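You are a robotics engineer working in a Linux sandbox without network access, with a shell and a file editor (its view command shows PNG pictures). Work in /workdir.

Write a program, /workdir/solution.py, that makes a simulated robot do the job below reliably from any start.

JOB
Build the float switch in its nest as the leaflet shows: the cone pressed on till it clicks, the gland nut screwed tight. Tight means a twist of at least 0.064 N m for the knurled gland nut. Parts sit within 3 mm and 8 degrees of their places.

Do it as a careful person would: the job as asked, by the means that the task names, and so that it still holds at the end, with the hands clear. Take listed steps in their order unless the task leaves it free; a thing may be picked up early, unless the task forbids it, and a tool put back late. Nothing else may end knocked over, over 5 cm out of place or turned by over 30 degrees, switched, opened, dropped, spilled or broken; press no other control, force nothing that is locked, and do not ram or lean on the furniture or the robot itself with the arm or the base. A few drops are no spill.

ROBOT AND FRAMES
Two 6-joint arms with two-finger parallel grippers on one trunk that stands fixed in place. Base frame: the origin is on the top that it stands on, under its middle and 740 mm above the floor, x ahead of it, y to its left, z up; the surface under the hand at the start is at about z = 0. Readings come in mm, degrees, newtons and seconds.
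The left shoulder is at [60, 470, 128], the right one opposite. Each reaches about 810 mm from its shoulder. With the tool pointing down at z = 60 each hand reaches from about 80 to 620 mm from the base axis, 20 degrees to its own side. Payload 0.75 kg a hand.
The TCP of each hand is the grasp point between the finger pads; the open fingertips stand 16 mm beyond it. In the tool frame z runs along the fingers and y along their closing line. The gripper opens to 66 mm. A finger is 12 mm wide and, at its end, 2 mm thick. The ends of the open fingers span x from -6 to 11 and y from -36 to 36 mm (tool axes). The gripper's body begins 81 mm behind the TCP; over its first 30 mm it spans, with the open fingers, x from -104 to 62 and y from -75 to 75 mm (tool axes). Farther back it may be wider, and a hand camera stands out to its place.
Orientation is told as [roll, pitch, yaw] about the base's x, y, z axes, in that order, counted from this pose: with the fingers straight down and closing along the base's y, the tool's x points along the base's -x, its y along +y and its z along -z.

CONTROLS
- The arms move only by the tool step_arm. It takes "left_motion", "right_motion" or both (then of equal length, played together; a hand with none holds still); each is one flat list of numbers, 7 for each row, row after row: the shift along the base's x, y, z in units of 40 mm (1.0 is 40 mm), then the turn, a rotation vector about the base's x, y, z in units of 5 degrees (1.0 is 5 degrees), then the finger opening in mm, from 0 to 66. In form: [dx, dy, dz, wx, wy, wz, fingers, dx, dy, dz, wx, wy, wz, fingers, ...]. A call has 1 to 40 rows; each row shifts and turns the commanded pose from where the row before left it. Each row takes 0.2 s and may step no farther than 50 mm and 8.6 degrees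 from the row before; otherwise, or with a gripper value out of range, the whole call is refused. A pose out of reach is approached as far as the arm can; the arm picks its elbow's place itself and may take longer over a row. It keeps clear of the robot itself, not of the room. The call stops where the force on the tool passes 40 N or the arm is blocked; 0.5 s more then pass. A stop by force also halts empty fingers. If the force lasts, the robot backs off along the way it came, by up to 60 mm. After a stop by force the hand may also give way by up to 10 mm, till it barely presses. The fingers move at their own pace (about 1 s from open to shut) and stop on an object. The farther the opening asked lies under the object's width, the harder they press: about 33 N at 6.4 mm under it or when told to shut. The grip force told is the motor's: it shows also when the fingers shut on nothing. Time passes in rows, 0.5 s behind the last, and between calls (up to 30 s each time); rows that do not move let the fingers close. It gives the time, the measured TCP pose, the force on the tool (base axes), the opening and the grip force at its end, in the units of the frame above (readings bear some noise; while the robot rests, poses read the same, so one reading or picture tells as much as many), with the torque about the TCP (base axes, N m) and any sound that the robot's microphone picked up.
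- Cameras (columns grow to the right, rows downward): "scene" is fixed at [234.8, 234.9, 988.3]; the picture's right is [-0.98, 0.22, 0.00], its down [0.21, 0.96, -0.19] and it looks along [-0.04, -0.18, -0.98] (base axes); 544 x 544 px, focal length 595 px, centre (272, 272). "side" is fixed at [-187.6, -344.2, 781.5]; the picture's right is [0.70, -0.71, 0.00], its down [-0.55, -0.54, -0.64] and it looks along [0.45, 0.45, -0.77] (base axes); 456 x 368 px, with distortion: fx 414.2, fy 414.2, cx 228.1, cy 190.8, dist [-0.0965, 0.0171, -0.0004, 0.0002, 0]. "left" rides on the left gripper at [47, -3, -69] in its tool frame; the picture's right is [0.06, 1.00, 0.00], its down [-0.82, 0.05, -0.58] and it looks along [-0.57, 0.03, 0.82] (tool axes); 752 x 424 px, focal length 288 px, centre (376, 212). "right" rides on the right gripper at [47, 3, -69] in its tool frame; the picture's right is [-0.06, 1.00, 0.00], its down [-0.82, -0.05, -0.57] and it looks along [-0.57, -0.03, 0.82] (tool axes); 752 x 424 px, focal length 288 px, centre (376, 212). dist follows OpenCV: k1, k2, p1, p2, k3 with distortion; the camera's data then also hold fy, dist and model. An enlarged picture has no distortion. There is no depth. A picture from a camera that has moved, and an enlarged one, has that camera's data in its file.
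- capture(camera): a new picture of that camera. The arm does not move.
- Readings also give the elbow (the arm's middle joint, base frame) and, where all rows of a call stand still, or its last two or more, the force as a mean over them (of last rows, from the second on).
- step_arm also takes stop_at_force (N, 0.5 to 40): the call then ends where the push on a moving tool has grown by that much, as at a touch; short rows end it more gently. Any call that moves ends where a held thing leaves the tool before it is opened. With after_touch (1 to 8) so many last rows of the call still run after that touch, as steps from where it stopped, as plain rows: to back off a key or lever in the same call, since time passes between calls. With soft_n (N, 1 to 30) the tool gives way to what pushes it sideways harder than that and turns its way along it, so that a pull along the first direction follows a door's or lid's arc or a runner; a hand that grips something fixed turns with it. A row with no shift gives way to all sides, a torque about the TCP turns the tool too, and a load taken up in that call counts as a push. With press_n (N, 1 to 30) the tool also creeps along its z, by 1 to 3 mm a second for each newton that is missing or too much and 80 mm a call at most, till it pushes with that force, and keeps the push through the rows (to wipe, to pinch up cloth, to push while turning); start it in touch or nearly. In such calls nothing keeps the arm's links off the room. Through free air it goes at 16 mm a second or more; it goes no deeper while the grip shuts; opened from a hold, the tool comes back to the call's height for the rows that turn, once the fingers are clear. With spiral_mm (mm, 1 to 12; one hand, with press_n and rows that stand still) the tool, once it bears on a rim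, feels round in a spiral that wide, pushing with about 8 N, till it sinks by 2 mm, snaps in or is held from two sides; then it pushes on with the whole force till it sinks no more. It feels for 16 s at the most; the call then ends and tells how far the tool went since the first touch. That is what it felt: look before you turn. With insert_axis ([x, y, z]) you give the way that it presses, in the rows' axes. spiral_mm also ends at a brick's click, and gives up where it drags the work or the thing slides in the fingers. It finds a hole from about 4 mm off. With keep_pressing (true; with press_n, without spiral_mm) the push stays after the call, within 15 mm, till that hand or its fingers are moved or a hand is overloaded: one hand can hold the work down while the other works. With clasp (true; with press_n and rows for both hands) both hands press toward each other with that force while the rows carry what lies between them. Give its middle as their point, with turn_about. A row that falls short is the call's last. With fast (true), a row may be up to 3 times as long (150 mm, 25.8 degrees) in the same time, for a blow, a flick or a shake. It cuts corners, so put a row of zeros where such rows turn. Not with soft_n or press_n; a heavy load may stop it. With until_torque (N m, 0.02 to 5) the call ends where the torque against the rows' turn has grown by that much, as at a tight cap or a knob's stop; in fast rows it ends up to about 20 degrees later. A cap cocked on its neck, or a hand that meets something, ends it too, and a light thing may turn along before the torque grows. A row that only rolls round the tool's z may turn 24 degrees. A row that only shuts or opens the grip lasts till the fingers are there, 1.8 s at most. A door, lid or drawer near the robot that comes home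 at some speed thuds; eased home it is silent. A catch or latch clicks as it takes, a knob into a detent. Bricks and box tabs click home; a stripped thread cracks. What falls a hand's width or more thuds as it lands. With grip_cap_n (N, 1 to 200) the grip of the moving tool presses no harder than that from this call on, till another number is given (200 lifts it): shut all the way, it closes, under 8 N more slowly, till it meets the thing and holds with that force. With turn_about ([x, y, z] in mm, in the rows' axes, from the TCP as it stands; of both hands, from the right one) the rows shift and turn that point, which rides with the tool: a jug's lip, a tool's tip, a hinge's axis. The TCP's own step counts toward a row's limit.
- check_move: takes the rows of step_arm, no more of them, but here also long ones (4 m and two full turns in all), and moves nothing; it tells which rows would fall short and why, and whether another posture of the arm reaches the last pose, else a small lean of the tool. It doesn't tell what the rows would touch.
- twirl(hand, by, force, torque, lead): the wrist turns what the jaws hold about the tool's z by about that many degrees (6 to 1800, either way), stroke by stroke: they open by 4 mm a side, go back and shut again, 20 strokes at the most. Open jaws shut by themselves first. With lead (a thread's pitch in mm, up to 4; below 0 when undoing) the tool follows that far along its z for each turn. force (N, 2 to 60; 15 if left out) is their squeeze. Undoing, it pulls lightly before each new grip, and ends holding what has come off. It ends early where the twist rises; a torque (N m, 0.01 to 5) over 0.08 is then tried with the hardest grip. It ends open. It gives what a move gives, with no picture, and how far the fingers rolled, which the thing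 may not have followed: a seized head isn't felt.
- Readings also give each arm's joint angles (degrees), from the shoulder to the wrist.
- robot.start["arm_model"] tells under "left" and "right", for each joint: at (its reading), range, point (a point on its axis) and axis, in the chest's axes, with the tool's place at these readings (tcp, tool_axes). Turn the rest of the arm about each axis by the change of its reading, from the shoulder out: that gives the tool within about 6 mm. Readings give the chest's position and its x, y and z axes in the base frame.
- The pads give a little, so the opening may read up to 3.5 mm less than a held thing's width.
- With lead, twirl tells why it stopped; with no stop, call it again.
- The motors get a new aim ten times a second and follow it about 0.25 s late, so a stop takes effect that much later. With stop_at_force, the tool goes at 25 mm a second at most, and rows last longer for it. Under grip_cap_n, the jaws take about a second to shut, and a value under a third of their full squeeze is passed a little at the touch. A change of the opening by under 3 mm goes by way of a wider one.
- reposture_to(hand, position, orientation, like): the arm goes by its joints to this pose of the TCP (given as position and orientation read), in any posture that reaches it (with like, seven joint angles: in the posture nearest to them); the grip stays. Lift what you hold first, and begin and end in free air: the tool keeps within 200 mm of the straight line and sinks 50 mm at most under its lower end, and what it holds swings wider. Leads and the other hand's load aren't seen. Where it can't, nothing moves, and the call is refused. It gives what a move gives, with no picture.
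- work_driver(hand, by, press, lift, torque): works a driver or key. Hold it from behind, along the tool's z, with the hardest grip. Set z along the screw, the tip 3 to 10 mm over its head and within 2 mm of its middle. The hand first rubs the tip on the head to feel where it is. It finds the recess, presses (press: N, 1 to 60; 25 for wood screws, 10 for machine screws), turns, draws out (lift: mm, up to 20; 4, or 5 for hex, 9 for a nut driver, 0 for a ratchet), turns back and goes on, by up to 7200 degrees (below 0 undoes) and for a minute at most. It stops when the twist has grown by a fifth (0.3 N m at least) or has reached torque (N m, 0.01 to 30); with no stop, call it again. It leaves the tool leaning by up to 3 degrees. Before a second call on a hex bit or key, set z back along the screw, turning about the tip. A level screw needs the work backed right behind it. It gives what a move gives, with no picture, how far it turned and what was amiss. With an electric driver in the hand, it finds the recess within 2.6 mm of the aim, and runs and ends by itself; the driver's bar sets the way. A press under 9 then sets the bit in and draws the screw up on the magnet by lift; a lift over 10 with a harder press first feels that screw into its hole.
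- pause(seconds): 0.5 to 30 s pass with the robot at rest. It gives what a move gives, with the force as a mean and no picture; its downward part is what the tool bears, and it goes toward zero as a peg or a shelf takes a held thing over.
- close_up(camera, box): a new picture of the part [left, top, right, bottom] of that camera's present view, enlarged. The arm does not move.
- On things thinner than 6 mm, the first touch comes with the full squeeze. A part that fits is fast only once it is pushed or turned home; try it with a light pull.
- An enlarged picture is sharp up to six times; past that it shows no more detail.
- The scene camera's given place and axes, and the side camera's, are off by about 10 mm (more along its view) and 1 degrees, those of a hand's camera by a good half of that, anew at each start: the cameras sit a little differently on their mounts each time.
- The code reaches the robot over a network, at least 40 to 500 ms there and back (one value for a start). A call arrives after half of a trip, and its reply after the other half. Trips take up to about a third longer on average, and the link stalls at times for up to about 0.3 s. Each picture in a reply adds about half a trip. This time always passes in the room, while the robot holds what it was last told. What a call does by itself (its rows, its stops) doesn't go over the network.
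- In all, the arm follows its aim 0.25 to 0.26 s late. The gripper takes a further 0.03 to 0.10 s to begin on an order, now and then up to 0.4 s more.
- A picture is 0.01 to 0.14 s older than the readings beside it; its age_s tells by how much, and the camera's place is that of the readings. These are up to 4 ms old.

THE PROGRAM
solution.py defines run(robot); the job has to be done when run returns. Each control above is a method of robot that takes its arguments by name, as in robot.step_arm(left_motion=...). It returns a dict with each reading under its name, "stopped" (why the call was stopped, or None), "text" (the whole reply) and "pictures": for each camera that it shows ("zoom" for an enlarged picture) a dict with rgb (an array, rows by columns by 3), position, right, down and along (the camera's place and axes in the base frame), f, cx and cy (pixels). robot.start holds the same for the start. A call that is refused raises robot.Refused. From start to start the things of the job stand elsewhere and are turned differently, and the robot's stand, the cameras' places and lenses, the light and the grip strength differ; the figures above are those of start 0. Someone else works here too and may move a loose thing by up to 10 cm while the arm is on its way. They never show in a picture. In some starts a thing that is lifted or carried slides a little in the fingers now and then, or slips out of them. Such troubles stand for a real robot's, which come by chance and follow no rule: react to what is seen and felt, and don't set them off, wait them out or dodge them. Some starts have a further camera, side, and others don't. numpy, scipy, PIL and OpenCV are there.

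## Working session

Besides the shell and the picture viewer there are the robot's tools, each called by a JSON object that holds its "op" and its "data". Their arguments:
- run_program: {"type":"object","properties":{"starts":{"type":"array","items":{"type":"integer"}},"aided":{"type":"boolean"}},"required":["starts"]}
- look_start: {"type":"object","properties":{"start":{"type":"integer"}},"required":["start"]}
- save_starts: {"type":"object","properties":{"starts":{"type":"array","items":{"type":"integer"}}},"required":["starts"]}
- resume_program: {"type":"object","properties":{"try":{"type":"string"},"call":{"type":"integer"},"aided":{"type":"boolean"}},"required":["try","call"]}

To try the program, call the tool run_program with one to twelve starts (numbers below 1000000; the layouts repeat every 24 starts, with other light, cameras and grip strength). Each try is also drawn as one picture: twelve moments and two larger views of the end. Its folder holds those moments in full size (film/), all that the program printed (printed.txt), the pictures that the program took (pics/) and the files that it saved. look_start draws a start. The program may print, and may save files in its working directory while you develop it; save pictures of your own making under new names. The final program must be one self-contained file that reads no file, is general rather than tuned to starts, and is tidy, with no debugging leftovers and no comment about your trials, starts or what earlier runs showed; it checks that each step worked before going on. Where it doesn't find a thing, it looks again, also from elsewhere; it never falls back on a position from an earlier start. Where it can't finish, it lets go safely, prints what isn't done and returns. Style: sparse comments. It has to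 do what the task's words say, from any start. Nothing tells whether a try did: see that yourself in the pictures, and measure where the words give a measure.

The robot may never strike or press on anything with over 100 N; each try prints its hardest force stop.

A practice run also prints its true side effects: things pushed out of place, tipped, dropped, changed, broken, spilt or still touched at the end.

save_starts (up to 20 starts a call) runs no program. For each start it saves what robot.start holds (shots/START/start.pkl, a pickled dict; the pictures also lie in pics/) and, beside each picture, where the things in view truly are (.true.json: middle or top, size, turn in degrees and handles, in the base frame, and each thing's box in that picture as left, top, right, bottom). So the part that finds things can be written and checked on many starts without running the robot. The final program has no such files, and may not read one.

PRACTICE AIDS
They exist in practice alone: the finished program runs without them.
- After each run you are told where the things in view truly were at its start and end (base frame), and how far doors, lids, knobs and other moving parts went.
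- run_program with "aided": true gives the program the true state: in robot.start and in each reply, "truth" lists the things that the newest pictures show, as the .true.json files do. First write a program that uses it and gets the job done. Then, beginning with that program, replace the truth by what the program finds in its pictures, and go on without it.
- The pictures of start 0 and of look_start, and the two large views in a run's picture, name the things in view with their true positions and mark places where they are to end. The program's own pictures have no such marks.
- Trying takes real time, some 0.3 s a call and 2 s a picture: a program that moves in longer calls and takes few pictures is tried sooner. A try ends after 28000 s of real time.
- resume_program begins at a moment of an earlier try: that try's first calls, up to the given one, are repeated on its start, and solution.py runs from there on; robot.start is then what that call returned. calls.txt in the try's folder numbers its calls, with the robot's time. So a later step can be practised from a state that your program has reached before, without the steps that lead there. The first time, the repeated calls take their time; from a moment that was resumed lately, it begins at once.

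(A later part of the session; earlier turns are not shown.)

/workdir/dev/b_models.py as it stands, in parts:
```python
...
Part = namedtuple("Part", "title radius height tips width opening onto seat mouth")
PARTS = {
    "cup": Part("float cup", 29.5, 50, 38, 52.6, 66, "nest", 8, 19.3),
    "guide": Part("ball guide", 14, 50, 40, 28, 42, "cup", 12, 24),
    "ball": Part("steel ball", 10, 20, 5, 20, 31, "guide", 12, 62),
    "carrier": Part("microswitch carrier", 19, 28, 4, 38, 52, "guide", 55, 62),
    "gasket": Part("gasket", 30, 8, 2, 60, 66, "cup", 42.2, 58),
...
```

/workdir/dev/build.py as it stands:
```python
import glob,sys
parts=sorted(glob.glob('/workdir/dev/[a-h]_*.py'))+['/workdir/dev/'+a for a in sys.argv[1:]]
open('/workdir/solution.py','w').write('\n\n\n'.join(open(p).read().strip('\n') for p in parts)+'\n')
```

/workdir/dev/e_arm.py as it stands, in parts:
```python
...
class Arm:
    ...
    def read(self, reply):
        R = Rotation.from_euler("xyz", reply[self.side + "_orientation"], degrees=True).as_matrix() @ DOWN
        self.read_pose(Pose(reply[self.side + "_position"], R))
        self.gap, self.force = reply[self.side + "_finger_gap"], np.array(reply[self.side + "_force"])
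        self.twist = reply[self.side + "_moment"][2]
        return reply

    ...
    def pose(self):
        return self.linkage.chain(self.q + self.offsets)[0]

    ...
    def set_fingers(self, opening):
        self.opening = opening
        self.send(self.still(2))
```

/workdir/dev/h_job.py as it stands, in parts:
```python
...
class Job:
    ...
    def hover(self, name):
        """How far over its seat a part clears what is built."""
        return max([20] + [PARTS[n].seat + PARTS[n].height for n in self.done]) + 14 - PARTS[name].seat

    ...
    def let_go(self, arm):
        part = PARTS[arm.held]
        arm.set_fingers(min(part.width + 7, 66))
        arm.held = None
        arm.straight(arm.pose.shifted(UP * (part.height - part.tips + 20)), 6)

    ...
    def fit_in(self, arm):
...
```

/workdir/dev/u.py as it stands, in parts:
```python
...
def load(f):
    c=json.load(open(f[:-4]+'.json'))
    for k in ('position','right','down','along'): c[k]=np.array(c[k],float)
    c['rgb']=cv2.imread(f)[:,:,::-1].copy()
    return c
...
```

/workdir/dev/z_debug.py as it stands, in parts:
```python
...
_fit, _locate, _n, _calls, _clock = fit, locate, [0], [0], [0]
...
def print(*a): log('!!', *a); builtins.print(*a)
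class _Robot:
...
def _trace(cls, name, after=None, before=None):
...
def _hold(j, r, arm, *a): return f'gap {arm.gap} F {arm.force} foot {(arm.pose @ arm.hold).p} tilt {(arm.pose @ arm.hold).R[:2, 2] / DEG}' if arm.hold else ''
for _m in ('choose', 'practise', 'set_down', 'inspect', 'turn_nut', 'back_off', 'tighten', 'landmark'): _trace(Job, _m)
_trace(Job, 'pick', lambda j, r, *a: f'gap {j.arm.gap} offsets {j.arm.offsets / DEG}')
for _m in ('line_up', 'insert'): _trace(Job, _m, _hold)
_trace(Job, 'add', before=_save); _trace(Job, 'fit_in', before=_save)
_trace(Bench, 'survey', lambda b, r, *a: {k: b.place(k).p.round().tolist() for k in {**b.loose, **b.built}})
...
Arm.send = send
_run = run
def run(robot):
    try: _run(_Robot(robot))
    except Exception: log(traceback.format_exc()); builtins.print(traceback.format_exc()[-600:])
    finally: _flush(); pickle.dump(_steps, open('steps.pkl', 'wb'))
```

```bash
cd /workdir && cat > dev/t18.py <<'E'
import pickle,glob,sys,numpy as np
np.set_printoptions(precision=2,suppress=True,linewidth=200)
D=np.pi/180
for f in sys.argv[1:]:
    S=pickle.load(open(f'/workdir/runs/{f}/steps.pkl','rb'))
    print(f,len(S))
    for s in S:
        side,n,q0,sl0,lag0,goal,q1,sl1,lag1,tw=s
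        if n>8: print(side[0],n,'q',q1[1:5]/D,'lag',lag1/D,'slack',np.sign(sl1).astype(int),'err',(goal-q1)/D)
E
python3 dev/t18.py 023_start4 | head -60
```

```text
023_start4 136
l 14 q [98.5  88.53 -0.31 99.67] lag [-0.05  1.23  1.78  0.14 -1.17 -0.16] slack [ 1  1  1 -1  1  1] err [-0.22  0.14  0.66  0.31 -0.22 -0.17]
r 15 q [98.35 88.56  0.3  99.89] lag [ 0.19  1.37  1.7  -0.4  -1.34 -0.  ] slack [-1  1  1  1  1 -1] err [ 0.24  0.29  0.61 -0.3  -0.42 -0.01]
l 24 q [58.97 67.49  0.49 82.34] lag [ 0.02 -0.16  0.52 -0.23 -1.45 -0.21] slack [-1 -1 -1  1 -1 -1] err [ 0.3   0.08 -0.65 -0.49 -0.12  0.08]
l 37 q [57.77 72.55  1.75 77.69] lag [-0.06  0.05  0.66  0.11 -1.77  0.27] slack [-1 -1 -1  1  1  1] err [-0.06  0.17  0.14  0.36 -0.55  0.32]
l 24 q [67.94 88.52 -1.14 59.32] lag [-0.34  1.14  0.37  0.72 -1.05 -0.76] slack [-1  1  1  1 -1 -1] err [-0.25 -0.68 -0.9   0.43  0.79 -0.82]
l 24 q [ 49.49  68.47 -17.59  84.07] lag [ 0.18 -0.8   0.09 -0.62 -0.75  0.08] slack [ 1 -1  1 -1 -1 -1] err [ 0.32 -0.04 -0.17 -1.14  0.08  0.85]
l 14 q [ 67.46 104.84 -22.25  65.1 ] lag [ 0.    1.14  0.65 -0.22 -0.99  0.66] slack [-1  1  1  1 -1  1] err [-0.06 -0.13  0.88 -0.09 -0.37  0.52]
l 27 q [ 97.16  87.51   2.63 101.57] lag [-0.23  1.25  0.65  0.27 -1.2  -0.39] slack [ 1  1 -1  1  1  1] err [-0.42  0.68  1.26  0.59 -0.48 -0.89]
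r 26 q [51.6  56.02 -0.44 85.95] lag [ 0.05 -0.27 -0.03  0.03 -0.67 -0.  ] slack [ 1 -1 -1  1  1  1] err [-0.38 -0.09 -1.13  0.44  0.67 -0.12]
r 28 q [50.38 59.52  5.7  81.82] lag [ 0.4   0.31  1.23 -0.35 -1.85  0.04] slack [ 1 -1  1  1 -1 -1] err [ 0.36  0.54  0.64 -0.39 -1.04  0.16]
r 24 q [ 37.43  37.54   9.51 100.73] lag [ 0.08  1.03  2.24  0.17 -2.54 -0.53] slack [ 1 -1 -1 -1  1 -1] err [-0.39  0.99  1.88  0.76 -0.84 -0.71]
r 27 q [116.2  137.56   6.31  66.56] lag [ 0.81 -0.38  1.22 -0.43 -2.12  1.02] slack [-1  1  1 -1  1  1] err [ 0.88 -2.78 -1.45 -0.65  0.54  1.3 ]
r 23 q [49.39 65.02  5.73 74.45] lag [ 0.01 -0.83 -0.17 -0.3  -0.67  0.13] slack [ 1 -1  1 -1 -1  1] err [-0.75  0.56 -1.27  0.11  1.78 -0.79]
r 9 q [47.88 53.86  5.68 84.17] lag [-0.02 -0.2  -0.05 -0.25 -0.6  -0.18] slack [-1 -1 -1 -1  1 -1] err [-0.07 -0.16 -0.12  0.05 -0.07 -0.25]
r 26 q [ 99.16  88.37   5.8  100.46] lag [ 0.1   1.4   1.7  -0.34 -1.29 -0.01] slack [-1  1  1 -1  1 -1] err [ 0.14  0.04  1.15 -0.06 -0.66  0.15]
l 21 q [ 83.2  110.47   3.82  64.48] lag [-0.03 -0.6   1.09 -0.28 -1.53 -0.11] slack [-1 -1  1  1 -1 -1] err [ 0.44 -0.68 -0.16 -0.54 -0.17  0.39]
l 9 q [ 86.89 104.85   3.87  74.24] lag [ 0.41  0.65 -0.22 -0.36 -1.12  0.37] slack [-1  1 -1  1  1 -1] err [ 0.33 -0.11 -0.68 -0.08  0.24  0.46]
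l 20 q [ 96.69  87.47   2.65 101.11] lag [-0.31  1.71  1.09  0.15 -1.06 -0.48] slack [ 1  1 -1 -1  1  1] err [-0.96  1.15  1.31  0.63  0.06 -0.97]
l 42 q [67.94 91.55  3.32 69.33] lag [-0.33 -0.6  -0.02  0.1  -1.73 -0.36] slack [-1 -1 -1 -1  1  1] err [ 0.21 -0.95 -1.11 -0.05 -0.67  0.12]
l 35 q [58.32 70.6   3.61 78.43] lag [ 0.02 -0.52 -0.37 -0.32 -0.86 -0.1 ] slack [-1 -1 -1 -1  1 -1] err [ 0.08 -0.41 -0.32 -0.46  0.74  0.28]
l 9 q [54.96 65.56  3.37 81.15] lag [ 0.21 -0.24 -0.02 -0.35 -0.97  0.19] slack [ 1 -1 -1 -1  1  1] err [-0.24 -0.25  0.33 -0.06 -0.3   0.04]
l 15 q [60.76 75.28  3.28 78.08] lag [ 0.14  2.05  1.1  -0.39 -1.77 -0.16] slack [-1  1  1 -1 -1 -1] err [ 0.17  0.45  0.65  0.03 -0.77 -0.25]
l 50 q [62.27 76.85  3.1  77.23] lag [-0.37 -0.11  1.23  0.07 -2.1   0.01] slack [-1 -1  1  1 -1  1] err [-0.5  -0.37  0.11  0.21 -0.25  0.08]
l 9 q [62.59 76.86  3.34 77.1 ] lag [ 0.11  0.15  1.89 -0.11 -2.51  0.1 ] slack [-1 -1  1  1 -1  1] err [ 0.1  -0.69  0.1  -0.03 -0.12  0.24]
l 42 q [57.38 70.76  3.66 78.34] lag [-0.   -0.34 -0.1  -0.26 -1.03 -0.33] slack [-1 -1 -1  1  1 -1] err [-0.07 -0.4  -1.29 -0.35  1.21 -0.24]
l 28 q [54.41 65.48  2.79 81.09] lag [-0.16 -0.04  0.34  0.13 -1.34  0.2 ] slack [-1 -1 -1 -1  1  1] err [-0.15  0.31  0.42  0.52 -0.25  0.41]
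l 30 q [ 98.15  88.49   3.24 100.98] lag [-0.02  1.21  1.34  0.23 -1.04 -0.43] slack [ 1  1  1 -1  1 -1] err [-0.1  -0.18  0.44  0.07  0.08 -0.55]
r 12 q [97.98 89.78  5.49 99.3 ] lag [-0.16  0.47  1.85 -0.31 -1.44 -0.06] slack [-1 -1  1 -1 -1  1] err [-0.57  1.22 -0.26  0.22  0.49 -0.45]
l 12 q [ 98.19  89.28   3.42 100.96] lag [-0.   -0.21  1.12  0.01 -1.48 -0.6 ] slack [ 1 -1  1 -1 -1 -1] err [ 0.27 -0.22 -0.35 -0.11  0.1  -0.01]
r 16 q [100.12  90.16   5.99  99.79] lag [ 0.27  0.59  0.61 -0.47 -1.28 -0.2 ] slack [ 1  1 -1  1  1 -1] err [ 0.18 -0.92 -0.64 -0.28 -0.   -0.02]
l 16 q [ 97.58  88.57   3.19 100.9 ] lag [ 0.26  0.18  0.88  0.12 -1.32  0.18] slack [-1 -1 -1 -1 -1 -1] err [0.5  0.39 0.36 0.12 0.16 0.77]
r 11 q [ 98.59  88.69   5.59 100.29] lag [ 0.28  0.17  1.44 -0.46 -1.79  0.37] slack [-1 -1 -1 -1  1 -1] err [ 0.25  0.61  0.83  0.12 -0.51  0.57]
l 10 q [83.82 84.51  3.29 91.72] lag [ 0.08 -0.1   1.01  0.14 -1.94 -0.25] slack [ 1 -1 -1 -1 -1  1] err [-0.42 -0.11  0.14  0.02 -0.63 -0.55]
l 9 q [98.76 99.44  3.29 91.05] lag [-0.5   1.11  1.43  0.14 -1.07 -0.53] slack [-1  1  1 -1  1 -1] err [-0.31 -0.02 -0.26  0.02  0.55 -0.2 ]
l 9 q [69.61 67.21  3.18 94.65] lag [ 0.09  2.09  2.04  0.17 -1.77  0.04] slack [-1  1  1 -1 -1  1] err [ 0.06  0.59  0.99  0.13 -0.61 -0.03]
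l 14 q [ 97.99  89.09   3.31 101.06] lag [-0.03 -0.34  0.75  0.12 -1.41 -0.32] slack [ 1 -1 -1 -1  1 -1] err [-0.02 -0.02 -0.15 -0.    0.    0.11]
r 9 q [100.18  99.88   5.8   90.13] lag [ 0.6   0.88  1.17 -0.51 -1.3   0.31] slack [ 1  1  1 -1  1 -1] err [ 0.46 -0.21 -0.12 -0.09  0.19  0.46]
r 9 q [71.19 68.52  5.72 93.15] lag [ 0.31  1.58  1.04 -0.5  -1.58  0.02] slack [ 1  1  1 -1 -1  1] err [-0.03  0.23  0.26 -0.01 -0.39 -0.33]
r 14 q [98.85 89.14  5.68 99.67] lag [ 0.49  0.23  0.92 -0.62 -1.13  0.6 ] slack [-1 -1 -1 -1  1  1] err [0.1  0.35 0.39 0.03 0.12 0.06]
r 12 q [98.48 89.74  5.48 99.46] lag [ 0.06  0.74  1.55 -0.38 -1.52  0.06] slack [-1 -1  1 -1 -1 -1] err [-0.19  0.72 -0.21  0.23  0.32 -0.18]
l 12 q [ 98.79  89.51   3.22 101.13] lag [-0.2   0.6   1.45  0.09 -1.81 -0.74] slack [ 1  1  1 -1 -1 -1] err [-0.17 -0.82 -0.57  0.09 -0.06 -0.12]
r 16 q [100.78  89.85   5.99 100.06] lag [ 0.3   0.19  0.62 -0.54 -1.63 -0.07] slack [ 1  1 -1  1  1 -1] err [ 0.   -1.58 -0.33 -0.28 -0.27 -0.13]
l 16 q [ 97.61  88.73   3.11 100.74] lag [-0.56 -0.09  1.06  0.29 -1.49 -0.56] slack [-1 -1 -1 -1 -1 -1] err [-0.12  0.36  0.21  0.2   0.33  0.18]
r 11 q [98.19 88.81  5.48 99.56] lag [ 0.35  0.17  1.33 -0.42 -1.56  0.32] slack [-1 -1 -1 -1 -1 -1] err [0.28 1.01 0.71 0.23 0.23 0.39]
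l 10 q [83.96 85.46  3.46 91.05] lag [-0.14 -0.52  0.24  0.25 -1.45 -0.26] slack [ 1 -1 -1  1 -1  1] err [ 0.18 -0.26 -0.82 -0.15  0.04  0.19]
l 9 q [98.25 98.27  3.36 91.95] lag [ 0.16  1.22  1.92  0.03 -1.63  0.14] slack [-1  1  1 -1  1  1] err [ 0.57  0.49  0.91 -0.05 -0.35  0.43]
l 10 q [69.88 67.81  3.16 94.33] lag [-0.13  1.97  1.38  0.16 -1.19 -0.22] slack [-1  1  1 -1 -1 -1] err [ 0.2   0.32  0.39  0.15 -0.29  0.33]
l 14 q [ 97.59  88.57   3.43 101.05] lag [ 0.16  0.15  1.28  0.04 -1.28 -0.33] slack [ 1 -1 -1 -1  1  1] err [ 0.14  0.38  0.36 -0.12  0.02 -0.45]
r 9 q [71.27 68.7   5.71 92.78] lag [ 0.64  1.89  1.5  -0.7  -1.73  0.26] slack [ 1  1  1 -1 -1 -1] err [ 0.35  0.16  0.09 -0.   -0.02 -0.02]
r 14 q [98.68 89.23  5.58 99.88] lag [ 0.17  0.42  1.08 -0.53 -1.41  0.23] slack [-1 -1 -1 -1  1 -1] err [-0.22  0.52  0.29  0.13 -0.09 -0.07]
r 12 q [99.31 89.58  5.48 99.94] lag [ 0.38  1.21  1.68 -0.38 -1.71  0.33] slack [-1  1  1 -1  1  1] err [-0.34 -0.11 -0.06  0.22 -0.15 -0.38]
l 12 q [ 97.95  88.93   3.24 100.84] lag [-0.42  0.11  1.08  0.13 -1.32 -0.61] slack [ 1 -1 -1 -1 -1  1] err [-0.72  0.02  0.    0.07  0.22 -0.55]
l 16 q [ 97.27  88.42   3.28 101.34] lag [-0.02  0.8   1.59  0.15 -1.43 -0.16] slack [-1 -1 -1 -1  1 -1] err [ 0.64  0.69  0.51  0.02 -0.27  0.57]
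r 16 q [100.39  90.32   5.98  99.33] lag [ 0.65  0.01  0.89 -0.53 -1.41  0.29] slack [ 1  1  1  1 -1 -1] err [ 0.04 -1.19 -0.79 -0.27  0.46  0.08]
r 11 q [98.06 88.82  5.69 99.99] lag [ 0.41  0.12  1.   -0.63 -1.45  0.32] slack [-1 -1 -1 -1  1 -1] err [-0.    1.14  0.71  0.02 -0.2   0.03]
l 10 q [84.46 85.59  3.28 91.09] lag [-0.13 -0.12  0.64  0.18 -1.59 -0.28] slack [ 1 -1 -1 -1 -1  1] err [-0.35 -0.75 -0.95  0.03  0.   -0.24]
l 9 q [98.39 98.49  3.29 91.71] lag [-0.56  1.48  2.06  0.2  -1.48 -0.89] slack [-1  1  1 -1  1 -1] err [-0.14  0.35  0.68  0.02 -0.11 -0.47]
l 9 q [70.17 68.53  3.18 93.97] lag [-0.36  2.2   1.79  0.24 -1.46 -0.47] slack [-1  1  1 -1 -1  1] err [-0.18  0.03 -0.33  0.13  0.07 -0.23]
l 14 q [ 97.7   88.65   3.41 101.12] lag [ 0.04  0.24  1.26  0.06 -1.27 -0.2 ] slack [ 1 -1 -1 -1  1 -1] err [-0.09  0.27  0.28 -0.1  -0.06  0.23]
```

```bash
cd /workdir && grep -n '"guide"' runs/014_start23/solution.py | head; grep -n "set_fingers\|fingers(" runs/014_start23/solution.py | head -20
```

```text
217:    "guide": [Lathe("white", [(10.5, 0), (13, 0), (14, 0.8), (14, 49.2), (13, 50), (10.5, 50)])],
234:    "guide": Part("ball guide", 14, 50, 40, 28, 42, "cup", 12, 24),
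235:    "ball": Part("steel ball", 10, 20, 5, 20, 36, "guide", 12, 62),
236:    "carrier": Part("microswitch carrier", 19, 28, 4, 38, 52, "guide", 55, 62),
244:         "carrier": ("blue", 8, 0, 19), "guide": ("white", 35, 0, 13), "rest": ("tan", 10, 0, 20),
1261:            if attempt == 0 and name == "guide":
248:def fingers(gap):
781:    def set_fingers(self, opening, **options):
978:            things.append((fingers(arm.gap), arm.pose))
997:            outlines += [self.arms[eye].pose(solid.corners) for solid in fingers(self.arms[eye].gap)]
1029:    def sight_fingers(self, arm, picture=None):
1037:        found = fit(view, fingers(arm.gap), Pose(), spread, tries=200)
1104:            bench.sight_fingers(arm, bench.pictures[arm.side])
1132:                bench.sight_fingers(arm)
1202:        arm.set_fingers(0)
1273:        arm.set_fingers(min(part.width + 5, 66))
```

```bash
cd /workdir && cat dev/ed.py && python3 - <<'E'
exec(open('/workdir/dev/ed.py').read())
s=open('dev/z_debug.py').read()
s=s.replace("""    try: _run(_Robot(robot))
""","""    try:
        if RESUME:
            job, _calls[0], _n[0] = pickle.load(open(RESUME, 'rb')); r = _Robot(robot); job.bench.robot = r
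            for arm in job.bench.arms.values(): arm.robot = r
            if job.arm.held: name = job.arm.held; job.fit_in(job.arm); job.done.append(name)
            job.run()
        else: _run(_Robot(robot))
""").replace("_run = run\n","_run = run\nRESUME = None\n")
s=s.replace("_trace(Job, 'add', before=_save); _trace(Job, 'fit_in', before=_save)","_trace(Job, 'add', before=_save); _trace(Job, 'fit_in', before=_save); _trace(Job, 'tighten', before=_save)\n_trace(Arm, 'set_fingers', lambda arm, r, *a: f'gap {arm.gap} F {arm.force} z {arm.pose.p[2]:.1f}')")
s=s.replace("'back_off', 'tighten', 'landmark'","'back_off', 'landmark'")
open('dev/z_debug.py','w').write(s)
s=open('dev/build.py').read()
open('dev/build.py','w').write('''import glob,sys
extra=[a for a in sys.argv[1:] if a.endswith('.py')]
parts=sorted(glob.glob('/workdir/dev/[a-h]_*.py'))+['/workdir/dev/'+a for a in extra]
text='\\n\\n\\n'.join(open(p).read().strip('\\n') for p in parts)+'\\n'
rest=[a for a in sys.argv[1:] if not a.endswith('.py')]
if rest: text=text.replace('RESUME = None', f"RESUME = '/workdir/runs/{rest[0]}/state_{rest[1]}.pkl'")
open('/workdir/solution.py','w').write(text)
''')
s=open('dev/b_models.py').read()
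s=s.replace('Part("ball guide", 14, 50, 40,','Part("ball guide", 14, 50, 43,').replace('Part("microswitch carrier", 19, 28, 4,','Part("microswitch carrier", 19, 28, 5,')
open('dev/b_models.py','w').write(s)
s=open('dev/h_job.py').read()
s=s.replace("arm.set_fingers(min(part.width + 7, 66))","arm.set_fingers(part.width + 4.5)")
s=s.replace("for n in self.done]) + 14 - PARTS","for n in self.done]) + 20 - PARTS")
open('dev/h_job.py','w').write(s)
E
python3 dev/build.py z_debug.py 023_start23 47
```

```text
def sub(p,a,b):
    p='/workdir/dev/'+p; s=open(p).read(); assert s.count(a)==1,(p,a,s.count(a)); open(p,'w').write(s.replace(a,b))
def cut(p,a,b,new):
    p='/workdir/dev/'+p; s=open(p).read(); i=s.index(a); j=s.index(b,i) if b else len(s); open(p,'w').write(s[:i]+new+s[j:])
```

{"op": "resume_program", "data": {"try": "023_start23", "call": 47}}

```text
start 23: the program ran to its end; ended at 625 s after 297 calls; force stops 0; side effects: none; picture: runs/024_start23/film.png
truly, at the start (base frame, mm): float cup middle [110.0, -56.0, 25.0], turned 130.0 degrees; ball guide middle [161.0, 285.0, 25.0], turned -83.0 degrees; steel ball middle [192.0, -115.0, 10.0], turned -170.0 degrees; microswitch carrier middle [281.0, 21.0, 13.0], turned 50.0 degrees; float gasket middle [118.0, 161.0, 4.0], turned 167.0 degrees; float cone middle [264.0, 357.0, 30.0], turned 177.0 degrees; knurled gland nut middle [218.0, 149.0, 11.0], turned 64.0 degrees; ball rest middle [200.0, -170.0, 6.0], turned 90.0 degrees
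truly, at the end (base frame, mm): float cup middle [150.0, 70.0, 33.0], turned 128.0 degrees; ball guide middle [151.0, 71.0, 36.0], turned -108.0 degrees; steel ball middle [151.0, 70.0, 21.0], turned -165.0 degrees; microswitch carrier middle [151.0, 70.0, 66.0], turned 91.0 degrees; float gasket middle [151.0, 70.0, 46.0], turned 153.0 degrees; float cone middle [150.0, 70.0, 80.0], turned 109.0 degrees; knurled gland nut middle [150.0, 70.0, 111.0], turned 96.0 degrees; ball rest middle [200.0, -170.0, 6.0], turned 90.0 degrees
```

```bash
cd /workdir && cut -c1-220 runs/024_start23/log.txt | grep -v "^settle\|^landmark"
```

```text
== (guide) #47 t0
choose(guide, [163.   284.25   0.  ], True) -> ((left, 4.54, 0.00), 80.11)  #47(+0) t0
travel(left, [162.74 282.78  94.  ]) -> None miss [-0.96  1.15 -6.13  0.84  0.09 -0.25] stance [-61.17 215.03 100.13 -38.58  -0.81] #48(+1) t91
   [24] guide sup 0.77 n 252 loc 0.56 at [157.98 283.47   0.77] tilt [-0.29 -0.29] yaw -0
   [25] guide sup 0.70 n 420 loc 0.57 at [157.06 285.     0.3 ] tilt [-0.27 -0.24] yaw -0
set_fingers(0) -> None gap 26.3 F [-0.9  0.  10. ] z 58.5 #56(+1) t102
pick(guide) -> True gap 26.3 offsets [ 1.42  0.82  0.46 -3.22  1.42 -3.72] #57(+10) t104
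== (left) #57 t104
travel(left, [148.77  69.52 136.37]) -> None miss [ 1.5   0.76  6.58 -0.9   0.02 -0.13] stance [-77.73 410.62 129.78 -41.93   1.17] #58(+1) t109
   [26] guide sup 0.72 n 253 loc 0.00 at [ 0.01  0.47 58.29] tilt [ 0.35 -0.5 ] yaw 80
   [26] cup sup 0.77 n 376 loc 0.00 at [148.84  69.48   8.25] tilt [-0.14 -0.31] yaw 95
   [27] guide sup 0.50 n 250 loc 0.00 at [-0.04  0.5  58.23] tilt [ 0.39 -0.52] yaw 80
   [27] cup sup 0.76 n 390 loc 0.00 at [148.62  69.15   8.74] tilt [-0.18 -0.31] yaw 95
line_up(left, [148.8   69.4   12.12]) -> [148.57  69.07  12.37] gap 26.3 F [0.9 0.5 1.3] foot [148.54  68.96  27.75] tilt [0.06 0.19] #67(+8) t120
   [28] guide sup 0.49 n 255 loc 0.00 at [-0.23  0.5  58.25] tilt [ 0.58 -0.52] yaw 80
insert(left, [148.57  69.07  12.37]) -> True gap 26.3 F [ 1.9 -5.3 13.1] foot [147.87  69.18  11.88] tilt [ 0.12 -0.23] #70(+3) t125
set_fingers(32.50) -> None gap 32.3 F [ 1.1 -3.4  4. ] z 68.8 #71(+1) t127
travel(left, [137.    49.35 124.  ]) -> None miss [ 0.23 -0.95 -0.89 -0.03 -0.05 -0.18] stance [-79.64 426.67 124.89 -40.19  -0.  ] #73(+1) t132
   [29] cup sup 0.79 n 460 loc 0.00 at [148.62  69.78   8.25] tilt [-0.11 -0.22] yaw 95
   [30] guide sup 0.77 n 185 loc 0.00 at [148.47  69.52  11.98] tilt [-0.14 -0.12] yaw 95
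inspect(left, guide) -> True  #74(+2) t132
fit_in(left) -> None  #74(+17) t132
add(guide) -> None  #74(+27) t132
== (ball) #74 t132
choose(ball, [ 193.78 -115.95    0.  ], True) -> ((right, 4.89, 0.00), 41.25)  #74(+0) t132
travel(left, [310. 470. 280.]) -> None miss [-3.06 -3.47 -2.53 -0.1   0.78 -0.  ] stance [  0.78 253.08 282.53  -0.78  -0.78] #75(+1) t139
travel(right, [149.86  65.21 150.  ]) -> None miss [ 4.66  0.51  6.    1.55  0.99 -0.11] stance [  80.95  541.45  144.   -160.83   -1.7 ] #76(+1) t145
   [31] fingers sup 0.85 n 213 loc 0.00 at [-0.05 -0.01 -0.  ] tilt [-0.16  0.07] yaw -0
   [32] nest sup 0.54 n 134 loc 0.51 at [145.43  84.5   -1.08] tilt [-0.39 -1.31] yaw 92
travel(right, [152.9   73.53 115.  ]) -> None miss [ 0.64  0.62  0.28 -0.54 -0.45  0.24] stance [ 80.36 550.7  114.72 -40.6   -0.  ] #79(+1) t152
   [33] nest sup 0.81 n 260 loc 0.87 at [150.43  72.62   1.96] tilt [-0.71 -0.77] yaw 91
travel(right, [144.26  71.81 115.  ]) -> None miss [ -0.32  -0.83 -11.42  -0.13  -0.57  -0.21] stance [ 81.14 549.19 126.42  79.07  -0.58] #81(+1) t157
   [34] nest sup 0.80 n 266 loc 0.88 at [148.44  70.98   0.58] tilt [-0.55 -0.56] yaw 90
practise(right) -> None  #82(+7) t157
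choose(ball, [ 193.7 -116.1    0. ], True) -> ((right, 4.89, 0.00), 41.24)  #82(+0) t157
travel(right, [ 193.96 -117.57   78.  ]) -> None miss [ 3.47  9.3   5.3   0.59  1.05 -0.42] stance [  69.18  367.1    72.7  -148.75   -0.76] #83(+1) t167
   [35] ball sup 0.54 n 38 loc 0.88 at [ 187.75 -117.89    0.12] tilt [-0.  0.] yaw -0
   [36] ball sup 0.34 n 64 loc 0.77 at [ 188.87 -117.97   -0.55] tilt [ 0.01 -0.01] yaw -0
set_fingers(0) -> None gap 18.2 F [-0.7 -2.1  2.4] z 20.9 #93(+1) t180
pick(ball) -> True gap 18.2 offsets [-0.8  -0.32 -0.5   0.48  3.05  1.72] #94(+20) t182
== (right) #94 t182
travel(right, [148.39  69.47 103.18]) -> None miss [ 0.31 -1.67  6.68  0.6  -0.27 -0.64] stance [  80.76  548.26   96.5  -150.81   -0.64] #95(+1) t187
   [37] guide sup 0.53 n 145 loc 0.00 at [148.21  69.38  12.17] tilt [-0.01 -0.02] yaw 95
   [38] guide sup 0.53 n 146 loc 0.00 at [147.9   69.36  12.09] tilt [-0.02 -0.06] yaw 95
line_up(right, [148.2   69.36  12.08]) -> [147.88  69.32  12.05] gap 18.2 F [ 0.9 10.7 -2.6] foot [147.97  68.77  65.21] tilt [-0.05 -0.03] #103(+7) t197
insert(right, [147.88  69.32  12.05]) -> True gap 18.2 F [ -3.7 -17.6  -2.6] foot [149.43  69.48  62.42] tilt [-0.21  0.12] #104(+1) t198
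set_fingers(24.50) -> None gap 24.2 F [ -3.2 -16.4  -3.3] z 83.9 #105(+1) t200
travel(right, [156.48  47.25 124.  ]) -> None miss [ 1.28  0.27  0.67  0.22 -0.05  0.08] stance [  79.57  525.68  123.33 -149.64   -0.19] #107(+1) t205
   [39] guide sup 0.74 n 211 loc 0.00 at [147.88  69.26  12.42] tilt [-0.06  0.05] yaw 95
inspect(right, ball) -> True  #108(+2) t205
fit_in(right) -> None  #108(+14) t205
add(ball) -> None  #108(+34) t205
== (carrier) #108 t205
choose(carrier, [279.65  21.66   0.  ], True) -> ((left, 6.11, 0.00), 80.01)  #108(+0) t205
travel(right, [ 310. -470.  280.]) -> None miss [-1.64 -0.64 -4.55 -1.36  1.81 -0.22] stance [  0.14 251.64 284.55   0.09  -1.81] #109(+1) t212
travel(left, [281.12  21.4   78.  ]) -> None miss [ 5.68 -2.09  5.22 -0.51 -0.08  0.04] stance [-64.24 495.77  72.78  54.2    0.17] #110(+1) t217
   [40] carrier sup 0.71 n 199 loc 0.82 at [279.98  20.96   1.86] tilt [0.11 0.12] yaw 49
   [41] carrier sup 0.70 n 336 loc 0.81 at [279.6   20.89   1.96] tilt [0.23 0.01] yaw 49
set_fingers(0) -> None gap 36.5 F [-3.2  7.9  1.7] z 22.7 #121(+1) t233
pick(carrier) -> True gap 36.5 offsets [ 1.21  0.65  0.31 -3.1   1.42 -3.54] #122(+14) t234
== (left) #122 t234
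travel(left, [149.19  69.85 103.15]) -> None miss [-0.93  2.02 -5.42  0.29  0.43  0.01] stance [-77.37 412.15 108.56 113.85   0.01] #123(+1) t239
   [42] carrier sup 0.67 n 213 loc 0.00 at [ 1.17  0.09 21.33] tilt [0.03 0.05] yaw 122
   [42] guide sup 0.40 n 27 loc 0.00 at [148.01  69.28  12.03] tilt [0.   0.01] yaw 95
   [42] cup sup 0.82 n 279 loc 0.00 at [148.62  69.86   8.03] tilt [-0.01 -0.06] yaw 95
   [43] carrier sup 0.69 n 212 loc 0.00 at [ 1.2   0.06 21.32] tilt [0.01 0.25] yaw 121
   [43] guide sup 0.00 n 0 loc 0.00 at [148.62  69.81  12.01] tilt [0. 0.] yaw 95
   [43] cup sup 0.85 n 289 loc 0.00 at [148.56  69.72   8.09] tilt [ 0.03 -0.06] yaw 95
line_up(left, [148.62  69.81  55.01]) -> [148.59  69.67  55.05] gap 36.5 F [ 0.6 -4.2  3.4] foot [148.91  69.54  63.53] tilt [0.07 0.01] #130(+6) t248
   [44] carrier sup 0.65 n 140 loc 0.00 at [ 0.74  0.2  21.74] tilt [0.09 0.25] yaw 121
insert(left, [148.59  69.67  55.05]) -> True gap 36.5 F [ 0.5 -2.3  3.8] foot [149.04  70.44  53.22] tilt [-0.14 -0.34] #133(+3) t251
set_fingers(42.50) -> None gap 42.5 F [-0.2 -2.6  4. ] z 74.7 #134(+1) t254
travel(left, [166.87  84.72 145.  ]) -> None miss [ 0.04  0.11 -0.29 -0.12 -0.12 -0.07] stance [-74.51 399.93 145.29 114.57   0.02] #136(+1) t258
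   [45] guide sup 0.00 n 0 loc 0.00 at [148.48  69.29  12.  ] tilt [0. 0.] yaw 95
   [45] cup sup 0.86 n 385 loc 0.00 at [148.12  70.06   7.44] tilt [-0.04  0.02] yaw 95
   [46] carrier sup 0.90 n 184 loc 0.00 at [148.37  70.41  53.91] tilt [-0.31 -0.42] yaw 96
inspect(left, carrier) -> True  #137(+2) t258
fit_in(left) -> None  #137(+15) t258
add(carrier) -> None  #137(+29) t258
== (gasket) #137 t258
choose(gasket, [115.97 161.22   0.  ], True) -> ((left, 5.24, 0.00), 34.03)  #137(+0) t258
travel(left, [116.72 159.92  78.  ]) -> None miss [ 0.05  1.61 -4.93  0.72 -0.21 -0.06] stance [-79.69 316.79  82.93  19.75  -0.52] #138(+1) t265
   [47] gasket sup 0.41 n 352 loc 0.78 at [116.24 159.7   -0.74] tilt [ 0.3  -0.52] yaw 1
   [48] gasket sup 0.41 n 450 loc 0.81 at [116.3  159.66  -0.27] tilt [-0.17 -0.06] yaw 1
set_fingers(0) -> None gap 58.6 F [-1.7  8.4  0. ] z 16.6 #147(+1) t277
pick(gasket) -> True gap 58.6 offsets [ 1.2   0.69  0.37 -3.1   1.38 -3.56] #148(+11) t279
== (left) #148 t279
travel(left, [149.09  67.91 119.83]) -> None miss [-1.53 -1.44  2.07 -0.23  0.17 -0.02] stance [-77.26 410.77 117.75  16.     0.43] #149(+1) t284
   [49] gasket sup 0.62 n 469 loc 0.00 at [ 1.37  0.18 16.25] tilt [0.08 0.09] yaw 119
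   [49] cup sup 0.78 n 271 loc 0.00 at [148.12  68.99   8.11] tilt [-0.   -0.19] yaw 95
   [50] gasket sup 0.60 n 458 loc 0.00 at [ 1.36  0.17 15.95] tilt [-1.15  0.02] yaw 119
   [50] cup sup 0.75 n 293 loc 0.00 at [147.89  68.72   7.78] tilt [ 0.06 -0.27] yaw 95
line_up(left, [148.12  68.83  42.26]) -> [147.94  68.49  42.09] gap 58.6 F [  3.8 -13.3  -0.3] foot [148.03  68.34  61.07] tilt [-0.23  0.02] #156(+6) t292
bear(3) -> True z 66.6 F [ 0.4 -3.9 23.5] Mz 0.07 q6 -13 lag [-0.33 -2.11  0.31  0.28 -0.62 -0.76] #159(+1) t298
bear(8) -> True z 66.4 F [ 1.  -4.3 28.9] Mz 0.04 q6 -13 lag [-0.32 -2.6   0.56  0.23 -0.41 -0.73] #160(+1) t300
bear(0) -> True z 66.5 F [-0.4  4.3  9.8] Mz 0.02 q6 -13 lag [-0.28 -1.04 -0.29  0.16 -0.54 -0.64] #161(+1) t302
   [51] gasket sup 0.55 n 217 loc 0.00 at [ 2.7   0.18 15.35] tilt [-16.19  -0.57] yaw 120
insert(left, [147.94  68.49  42.09]) -> False gap 58.4 F [-0.4  4.3  9.8] foot [148.38  67.33  50.76] tilt [  6.43 -12.6 ] #162(+6) t302
   [52] gasket sup 0.54 n 372 loc 0.00 at [ 3.11  0.15 14.96] tilt [-19.68  -0.69] yaw 120
   [52] cup sup 0.31 n 292 loc 0.00 at [147.53  69.09   7.6 ] tilt [-0.32 -0.27] yaw 95
   [52] nest sup 0.70 n 236 loc 0.00 at [148.85  68.77  -1.28] tilt [-0.24 -0.2 ] yaw 90
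   [53] gasket sup 0.60 n 485 loc 0.00 at [ 2.98  0.2  15.02] tilt [-19.29  -0.63] yaw 120
   [53] cup sup 0.69 n 297 loc 0.00 at [148.48  68.7    7.82] tilt [-0.01 -0.55] yaw 95
line_up(left, [148.77  68.7   41.56]) -> [148.47  68.22  42.11] gap 58.4 F [ 0.3 -0.1  1.4] foot [148.32  68.06  59.47] tilt [-0.17  0.16] #172(+8) t317
   [54] gasket sup 0.63 n 154 loc 0.00 at [ 3.15  0.14 15.17] tilt [-20.08  -0.8 ] yaw 120
insert(left, [148.47  68.22  42.11]) -> True gap 58.4 F [ 0.5 -2.5  6.6] foot [148.39  68.14  42.6 ] tilt [ 0.06 -0.89] #175(+3) t321
set_fingers(64.50) -> None gap 64.4 F [-0.3 -0.2  3.6] z 55.6 #176(+1) t324
travel(left, [160.32  48.52 120.  ]) -> None miss [-2.98 -0.88  1.04 -0.2   0.62 -0.68] stance [-76.2  433.1  118.96  16.88  -0.13] #178(+1) t330
   [55] cup sup 0.87 n 357 loc 0.00 at [148.14  68.58   7.94] tilt [ 0.02 -0.27] yaw 95
   [56] gasket sup 0.89 n 144 loc 0.00 at [148.33  68.23  41.69] tilt [-0.46 -1.23] yaw 95
inspect(left, gasket) -> True  #179(+2) t330
fit_in(left) -> None  #179(+31) t330
add(gasket) -> None  #179(+42) t330
== (cone) #179 t330
choose(cone, [261.49 357.19   0.  ], True) -> ((left, 0.17, 0.00), 97.83)  #179(+0) t330
travel(left, [262.97 357.45 104.  ]) -> None miss [-3.58 -0.89 -6.58  0.05  0.75  0.09] stance [-28.4  234.8  110.58  38.31  -0.73] #180(+1) t336
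   [57] cone sup 0.81 n 216 loc 0.92 at [258.97 356.61   0.84] tilt [-0.42 -0.36] yaw 0
   [58] cone sup 0.80 n 281 loc 0.95 at [259.27 355.94   0.88] tilt [-0.34 -0.34] yaw 0
set_fingers(0) -> None gap 13.7 F [ 0.5 -0.2  4. ] z 66.8 #189(+1) t348
pick(cone) -> True gap 13.7 offsets [ 1.15  0.68  0.35 -3.17  1.35 -3.68] #190(+11) t350
== (left) #190 t350
travel(left, [148.03  68.45 168.96]) -> None miss [ 2.29 -0.31  5.9  -0.72 -0.18  0.21] stance [-77.94 410.29 163.07  37.13   0.71] #191(+1) t356
   [59] cone sup 0.80 n 199 loc 0.00 at [ 0.79 -0.3  65.63] tilt [0.63 0.34] yaw -171
   [59] cup sup 0.00 n 0 loc 0.00 at [147.68  68.91   8.  ] tilt [0. 0.] yaw 95
   [59] nest sup 0.83 n 113 loc 0.00 at [148.07  68.51  -0.45] tilt [-0.02  0.03] yaw 90
   [60] cone sup 0.76 n 201 loc 0.00 at [ 0.76 -0.24 65.67] tilt [0.66 0.28] yaw -171
   [60] cup sup 0.00 n 0 loc 0.00 at [148.07  68.52   7.77] tilt [0. 0.] yaw 95
   [60] nest sup 0.81 n 139 loc 0.00 at [148.3   68.47  -0.89] tilt [-0.01  0.08] yaw 90
line_up(left, [148.07  68.52  49.77]) -> [148.3   68.5   49.55] gap 13.7 F [ 1.5 -4.8  4.8] foot [148.07  68.82  58.65] tilt [-0.02 -0.2 ] #201(+9) t368
   >> 204 ['heard: snap']
bear(12) -> True z 116.2 F [-0.8 -5.2 21.2] Mz 0.06 q6 -33 lag [ 0.04 -1.85  0.45  0.24 -0.31 -0.16] #204(+1) t374
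bear(0) -> True z 116.3 F [-1.2  1.5 -1. ] Mz 0.01 q6 -33 lag [ 0.02  0.07 -0.72  0.17 -0.28 -0.17] #205(+1) t376
   [61] cone sup 0.77 n 177 loc 0.00 at [ 0.66  0.11 65.59] tilt [ 0.82 -0.05] yaw -171
insert(left, [148.3   68.5   49.55]) -> True gap 13.7 F [-1.2  1.5 -1. ] foot [147.98  67.93  50.38] tilt [-0.14  0.02] #206(+5) t376
set_fingers(19.90) -> None gap 19.7 F [-0.1  2.6 -2.3] z 116.4 #207(+1) t378
travel(left, [166.07  53.48 172.  ]) -> None miss [-0.06 -0.31 -0.73  0.14  0.38  0.11] stance [-75.69 429.52 172.73  35.58  -0.38] #209(+1) t382
   [62] cup sup 0.00 n 0 loc 0.00 at [147.68  68.91   8.  ] tilt [0. 0.] yaw 95
   [62] nest sup 0.78 n 158 loc 0.00 at [148.07  68.52  -1.35] tilt [ 0.05 -0.04] yaw 90
   [63] cone sup 0.83 n 218 loc 0.00 at [148.06  68.33  50.51] tilt [-0.43 -0.21] yaw 95
inspect(left, cone) -> True  #210(+2) t382
fit_in(left) -> None  #210(+20) t382
add(cone) -> None  #210(+31) t382
== (nut) #210 t382
choose(nut, [213.21 150.87   0.  ], True) -> ((left, 0.52, 0.00), 31.02)  #210(+0) t382
travel(left, [213.21 150.87  78.  ]) -> None miss [-0.96  1.21 -4.43  0.22  0.35 -0.51] stance [-64.3  355.51  82.43  94.81  -0.2 ] #211(+1) t388
   [64] nut sup 0.32 n 71 loc 0.77 at [214.83 148.94   0.44] tilt [ 0.03 -0.  ] yaw 0
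   [65] nut sup 0.36 n 146 loc 0.76 at [214.38 148.87   0.57] tilt [-0.03 -0.08] yaw 0
set_fingers(0) -> None gap 23.5 F [-1.9  5.5  2.3] z 19.5 #224(+1) t406
pick(nut) -> True gap 23.5 offsets [ 1.13  0.69  0.39 -3.18  1.32 -3.67] #225(+15) t408
== (left) #225 t408
travel(left, [147.54  68.61 149.01]) -> None miss [ 0.45 -0.98 -0.32 -0.78  0.06  0.17] stance [-77.73 409.78 149.33 157.36  -0.84] #226(+1) t413
   [66] nut sup 0.54 n 97 loc 0.00 at [-0.25 -0.07 18.14] tilt [1.15 0.18] yaw -150
   [66] cone sup 0.80 n 177 loc 0.00 at [147.45  69.26  50.24] tilt [-0.07 -0.11] yaw 95
   [67] nut sup 0.45 n 97 loc 0.00 at [-0.26 -0.1  17.61] tilt [3.37 0.14] yaw -150
   [67] cone sup 0.82 n 165 loc 0.00 at [147.38  69.26  50.45] tilt [-0.04 -0.18] yaw 95
line_up(left, [147.38  69.15 100.12]) -> [147.34  69.07 100.22] gap 23.5 F [ 1.2  0.8 -7.5] foot [147.59  69.2  112.73] tilt [-0.11 -0.23] #234(+7) t422
bear(4) -> True z 127.2 F [-0.2 -3.5 13.7] Mz 0.03 q6 -153 lag [ 0.14 -1.31  0.09 -0.26 -0.64 -0.16] #237(+1) t428
bear(0) -> True z 127.3 F [ 1. -1.  4.] Mz 0.04 q6 -152 lag [ 0.12 -0.18 -0.58 -0.32 -0.62 -0.19] #238(+1) t429
   [68] nut sup 0.40 n 85 loc 0.00 at [-0.47 -0.07 17.71] tilt [4.58 0.04] yaw -150
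insert(left, [147.34  69.07 100.22]) -> True gap 23.5 F [ 1. -1.  4.] foot [147.01  69.21 109.76] tilt [-0.2  -0.66] #239(+5) t429
set_fingers(28.90) -> None gap 28.6 F [ 0.5 -1.   2.4] z 127.2 #240(+1) t432
travel(left, [151.68  92.53 184.  ]) -> None miss [ 0.21  0.23 -1.23 -0.03  0.05  0.1 ] stance [-76.39 388.61 185.23 156.29  -0.04] #242(+1) t436
   [69] cone sup 0.94 n 130 loc 0.00 at [146.95  69.03  50.17] tilt [-0.02 -0.15] yaw 95
   [70] nut sup 0.69 n 84 loc 0.00 at [146.73  69.34 110.67] tilt [ 0.76 -4.11] yaw 95
inspect(left, nut) -> True  #243(+2) t436
fit_in(left) -> None  #243(+18) t436
add(nut) -> None  #243(+33) t436
== () #243 t436
travel(left, [147.51  68.9  158.55]) -> None miss [ 0.47 -1.23  0.89 -0.44 -0.1  -0.17] stance [-77.72 409.24 157.66 155.2   -0.4 ] #244(+1) t440
   [71] cone sup 0.83 n 158 loc 0.00 at [147.15  68.76  50.18] tilt [-0.08 -0.18] yaw 95
set_fingers(0) -> None gap 23.6 F [-1.1  5.9  1.3] z 128.0 #249(+1) t447
bear(14) -> True z 127.7 F [ 1.3 -8.  21.7] Mz 0.02 q6 -151 lag [ 0.29 -1.87  0.63 -0.31 -0.73  0.02] #250(+1) t448
bear(14, 5.41) -> True z 126.1 F [-0.2 -1.6 15.5] Mz 0.09 q6 158 lag [ 0.25 -1.83  0.36  0.06 -0.71  0.3 ] #251(+1) t452
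bear(0) -> True z 126.8 F [-1.7  5.6 -4.8] Mz 0.01 q6 158 lag [ 0.24  0.36 -0.71 -0.24 -0.96  0.27] #252(+1) t455
turn_nut(left) -> False  #252(+3) t455
set_fingers(34.40) -> None gap 34.6 F [-1.8  2.2 -1.6] z 127.3 #253(+1) t456
bear(0, -5.41) -> True z 128.0 F [ 0.8  0.8 -1.1] Mz -0.03 q6 -151 lag [-0.07  0.3  -0.53 -0.17 -0.52 -0.27] #254(+1) t460
set_fingers(0) -> None gap 23.8 F [-0.7 -0.5 -0.3] z 127.8 #257(+1) t464
bear(14) -> True z 127.5 F [  1.8 -10.2  22.9] Mz 0.06 q6 -151 lag [ 0.17 -1.93  0.61 -0.28 -0.41 -0.08] #258(+1) t467
bear(14, 5.41) -> True z 126.0 F [-0.8 -1.4 15.4] Mz 0.06 q6 158 lag [ 0.04 -1.8   0.49 -0.07 -0.62  0.26] #259(+1) t471
bear(0) -> True z 127.4 F [ 0.1 -0.5 -0.2] Mz 0.0 q6 159 lag [ 0.12  0.29 -0.57 -0.18 -0.91 -0.05] #260(+1) t473
turn_nut(left) -> False  #260(+3) t473
set_fingers(34.40) -> None gap 34.7 F [-1.6  4.8 -3.2] z 127.5 #261(+1) t474
bear(0, -5.41) -> True z 128.0 F [ 0.5 -1.4 -1.1] Mz -0.02 q6 -151 lag [ 0.02  0.22 -0.54 -0.26 -0.44 -0.24] #262(+1) t478
set_fingers(0) -> None gap 23.8 F [-1.8  9.1  0.2] z 125.7 #265(+1) t483
bear(14) -> True z 125.3 F [ 1.9 -3.9 19. ] Mz 0.01 q6 -151 lag [ 0.14 -1.78  0.56 -0.35 -0.47 -0.03] #266(+1) t485
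bear(14, 5.41) -> True z 123.7 F [ 0.7 -4.1 16.6] Mz 0.11 q6 158 lag [ 0.13 -1.8   0.22 -0.29 -0.38  0.4 ] #267(+1) t490
bear(0) -> True z 124.7 F [-1.6  5.9 -4.8] Mz 0.05 q6 159 lag [ 0.11  0.41 -0.76 -0.3  -0.78  0.07] #268(+1) t492
turn_nut(left) -> False  #268(+3) t492
set_fingers(34.40) -> None gap 34.8 F [-0.5  1.7 -1.8] z 125.0 #269(+1) t493
bear(0, -5.41) -> True z 126.2 F [ 0.2  4.8 -4.2] Mz 0.01 q6 -151 lag [ 0.06  0.34 -0.54 -0.33 -0.78  0.02] #270(+1) t497
set_fingers(0) -> None gap 23.8 F [-0.4 -0.2  6.4] z 124.5 #273(+1) t501
bear(14) -> True z 124.4 F [ 1.1 -6.5 20.9] Mz 0.06 q6 -151 lag [ 0.22 -1.92  0.66 -0.26 -0.41  0.02] #274(+1) t503
bear(14, 5.41) -> True z 122.7 F [ 1.3 -3.9 16.9] Mz 0.1 q6 158 lag [-0.02 -1.93  0.29  0.   -0.33  0.42] #275(+1) t508
bear(0) -> True z 123.5 F [-1.7  8.3 -6.5] Mz 0.0 q6 159 lag [-0.01  0.22 -0.8  -0.03 -0.68  0.02] #276(+1) t510
turn_nut(left) -> False  #276(+3) t510
set_fingers(34.40) -> None gap 34.8 F [-0.7  5.8 -2.4] z 123.9 #277(+1) t511
bear(0, -5.41) -> True z 124.7 F [-0.2  3.4 -2.7] Mz -0.01 q6 -151 lag [-0.07  0.21 -0.6  -0.26 -0.76 -0.16] #278(+1) t515
set_fingers(0) -> None gap 23.5 F [-0.3 -4.6 10.2] z 122.0 #282(+1) t521
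bear(14) -> True z 121.9 F [ 0.5 -8.6 22.1] Mz 0.03 q6 -151 lag [ 0.2  -1.72  0.65 -0.16 -0.55 -0.07] #283(+1) t523
bear(14, 5.41) -> True z 120.1 F [ 2.1 -7.8 18.6] Mz 0.07 q6 158 lag [ 0.06 -1.61  0.45 -0.05 -0.47  0.27] #284(+1) t527
bear(0) -> True z 120.6 F [-1.4  5.  -3.6] Mz -0.04 q6 159 lag [ 0.02  0.47 -0.82 -0.06 -0.56  0.11] #285(+1) t529
turn_nut(left) -> False  #285(+3) t529
set_fingers(34.40) -> None gap 34.6 F [ 0.1  3.2 -2.5] z 121.1 #286(+1) t530
bear(0, -5.41) -> True z 121.8 F [-0.7  4.3 -3.7] Mz 0.02 q6 -151 lag [ 0.01  0.45 -0.59 -0.22 -0.57 -0.16] #287(+1) t534
set_fingers(0) -> None gap 23.5 F [ 0.4 -3.2  0.6] z 120.9 #290(+1) t539
bear(14) -> True z 120.3 F [ 0.7 -5.  18.8] Mz 0.06 q6 -151 lag [ 0.11 -1.74  0.58 -0.2  -0.54  0.04] #291(+1) t541
bear(14, 5.41) -> True z 118.5 F [ 0.1 -6.4 15.8] Mz 0.04 q6 159 lag [ 0.05 -1.61  0.39 -0.09 -0.36  0.22] #292(+1) t545
bear(0) -> True z 119.5 F [-0.4 -2.4 -0.1] Mz 0.0 q6 159 lag [ 0.07  0.49 -0.72 -0.09 -0.57  0.22] #293(+1) t547
turn_nut(left) -> False  #293(+3) t547
set_fingers(34.40) -> None gap 34.6 F [-1.1  0.8 -2.2] z 119.7 #294(+1) t549
bear(0, -5.41) -> True z 120.7 F [-0.1  1.5 -1.3] Mz -0.04 q6 -151 lag [ 0.    0.41 -0.6  -0.1  -0.72 -0.16] #295(+1) t553
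set_fingers(0) -> None gap 23.5 F [ 0.2 -4.9  8. ] z 119.7 #301(+1) t561
bear(14) -> True z 119.5 F [-0.1 -2.6 19.2] Mz 0.02 q6 -152 lag [ 0.14 -1.88  0.6  -0.3  -0.52  0.14] #302(+1) t563
bear(14, 3.41) -> True z 118.8 F [-0.7 -2.4 16.5] Mz 0.02 q6 44 lag [-0.09 -1.93  0.38  0.28 -0.08 -0.19] #303(+1) t566
bear(20) -> True z 118.7 F [  2.  -10.5  24.9] Mz 0.08 q6 44 lag [-0.09 -2.48  0.77  0.46 -0.03 -0.29] #304(+1) t568
     twist 0.11 lag6 0.06
     twist 0.1 lag6 0.17
     twist 0.09 lag6 -0.19
     twist 0.08 lag6 0.04
     twist 0.07 lag6 -0.01
     twist 0.05 lag6 -0.16
     twist 0.02 lag6 -0.11
     twist 0.11 lag6 0.00
     twist 0.01 lag6 -0.39
     twist 0.1 lag6 0.32
     twist 0.04 lag6 -0.25
     twist 0.03 lag6 -0.10
     twist 0.08 lag6 -0.15
     twist 0.03 lag6 0.03
     twist 0.06 lag6 0.20
     twist 0.06 lag6 -0.01
     twist 0.11 lag6 0.38
     twist 0.05 lag6 0.20
     twist 0.06 lag6 0.17
     twist 0.05 lag6 0.11
     twist 0.08 lag6 0.42
     twist 0.05 lag6 0.38
     twist 0.08 lag6 0.30
     twist 0.1 lag6 -0.12
     twist 0.07 lag6 0.57
     twist 0.12 lag6 0.40
     twist 0.14 lag6 0.28
     twist 0.12 lag6 0.75
     twist 0.17 lag6 0.60
     twist 0.12 lag6 0.70
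     twist 0.15 lag6 0.67
     twist 0.15 lag6 0.74
     twist 0.2 lag6 1.15
     twist 0.26 lag6 1.04
bear(0) -> True z 117.8 F [-1.8  7.2 -4.1] Mz 0.0 q6 163 lag [ 0.07  0.38 -0.84 -0.08 -0.9   0.22] #339(+1) t609
turn_nut(left) -> True  #339(+38) t609
set_fingers(34.40) -> None gap 34.6 F [-0.4  5.  -3. ] z 118.3 #340(+1) t610
travel(left, [135.51  89.68 184.  ]) -> None miss [-0.24  1.97 -2.9   0.25  0.15 -0.26] stance [ -78.79  389.72  186.9  -160.95    0.29] #342(+1) t616
   [72] cone sup 0.97 n 107 loc 0.00 at [147.33  69.72  50.21] tilt [ 0. -0.] yaw 95
   [73] nut sup 0.78 n 66 loc 0.00 at [146.95  70.44 101.34] tilt [ 2.25 -4.43] yaw 95
inspect(left, nut) -> True  #343(+2) t616
tighten() -> None  #343(+100) t616
travel(left, [310. 470. 280.]) -> None miss [-4.6  -1.81 -3.59  0.28  1.02  0.54] stance [  0.41 254.61 283.59  -0.95  -1.02] #344(+1) t625
```

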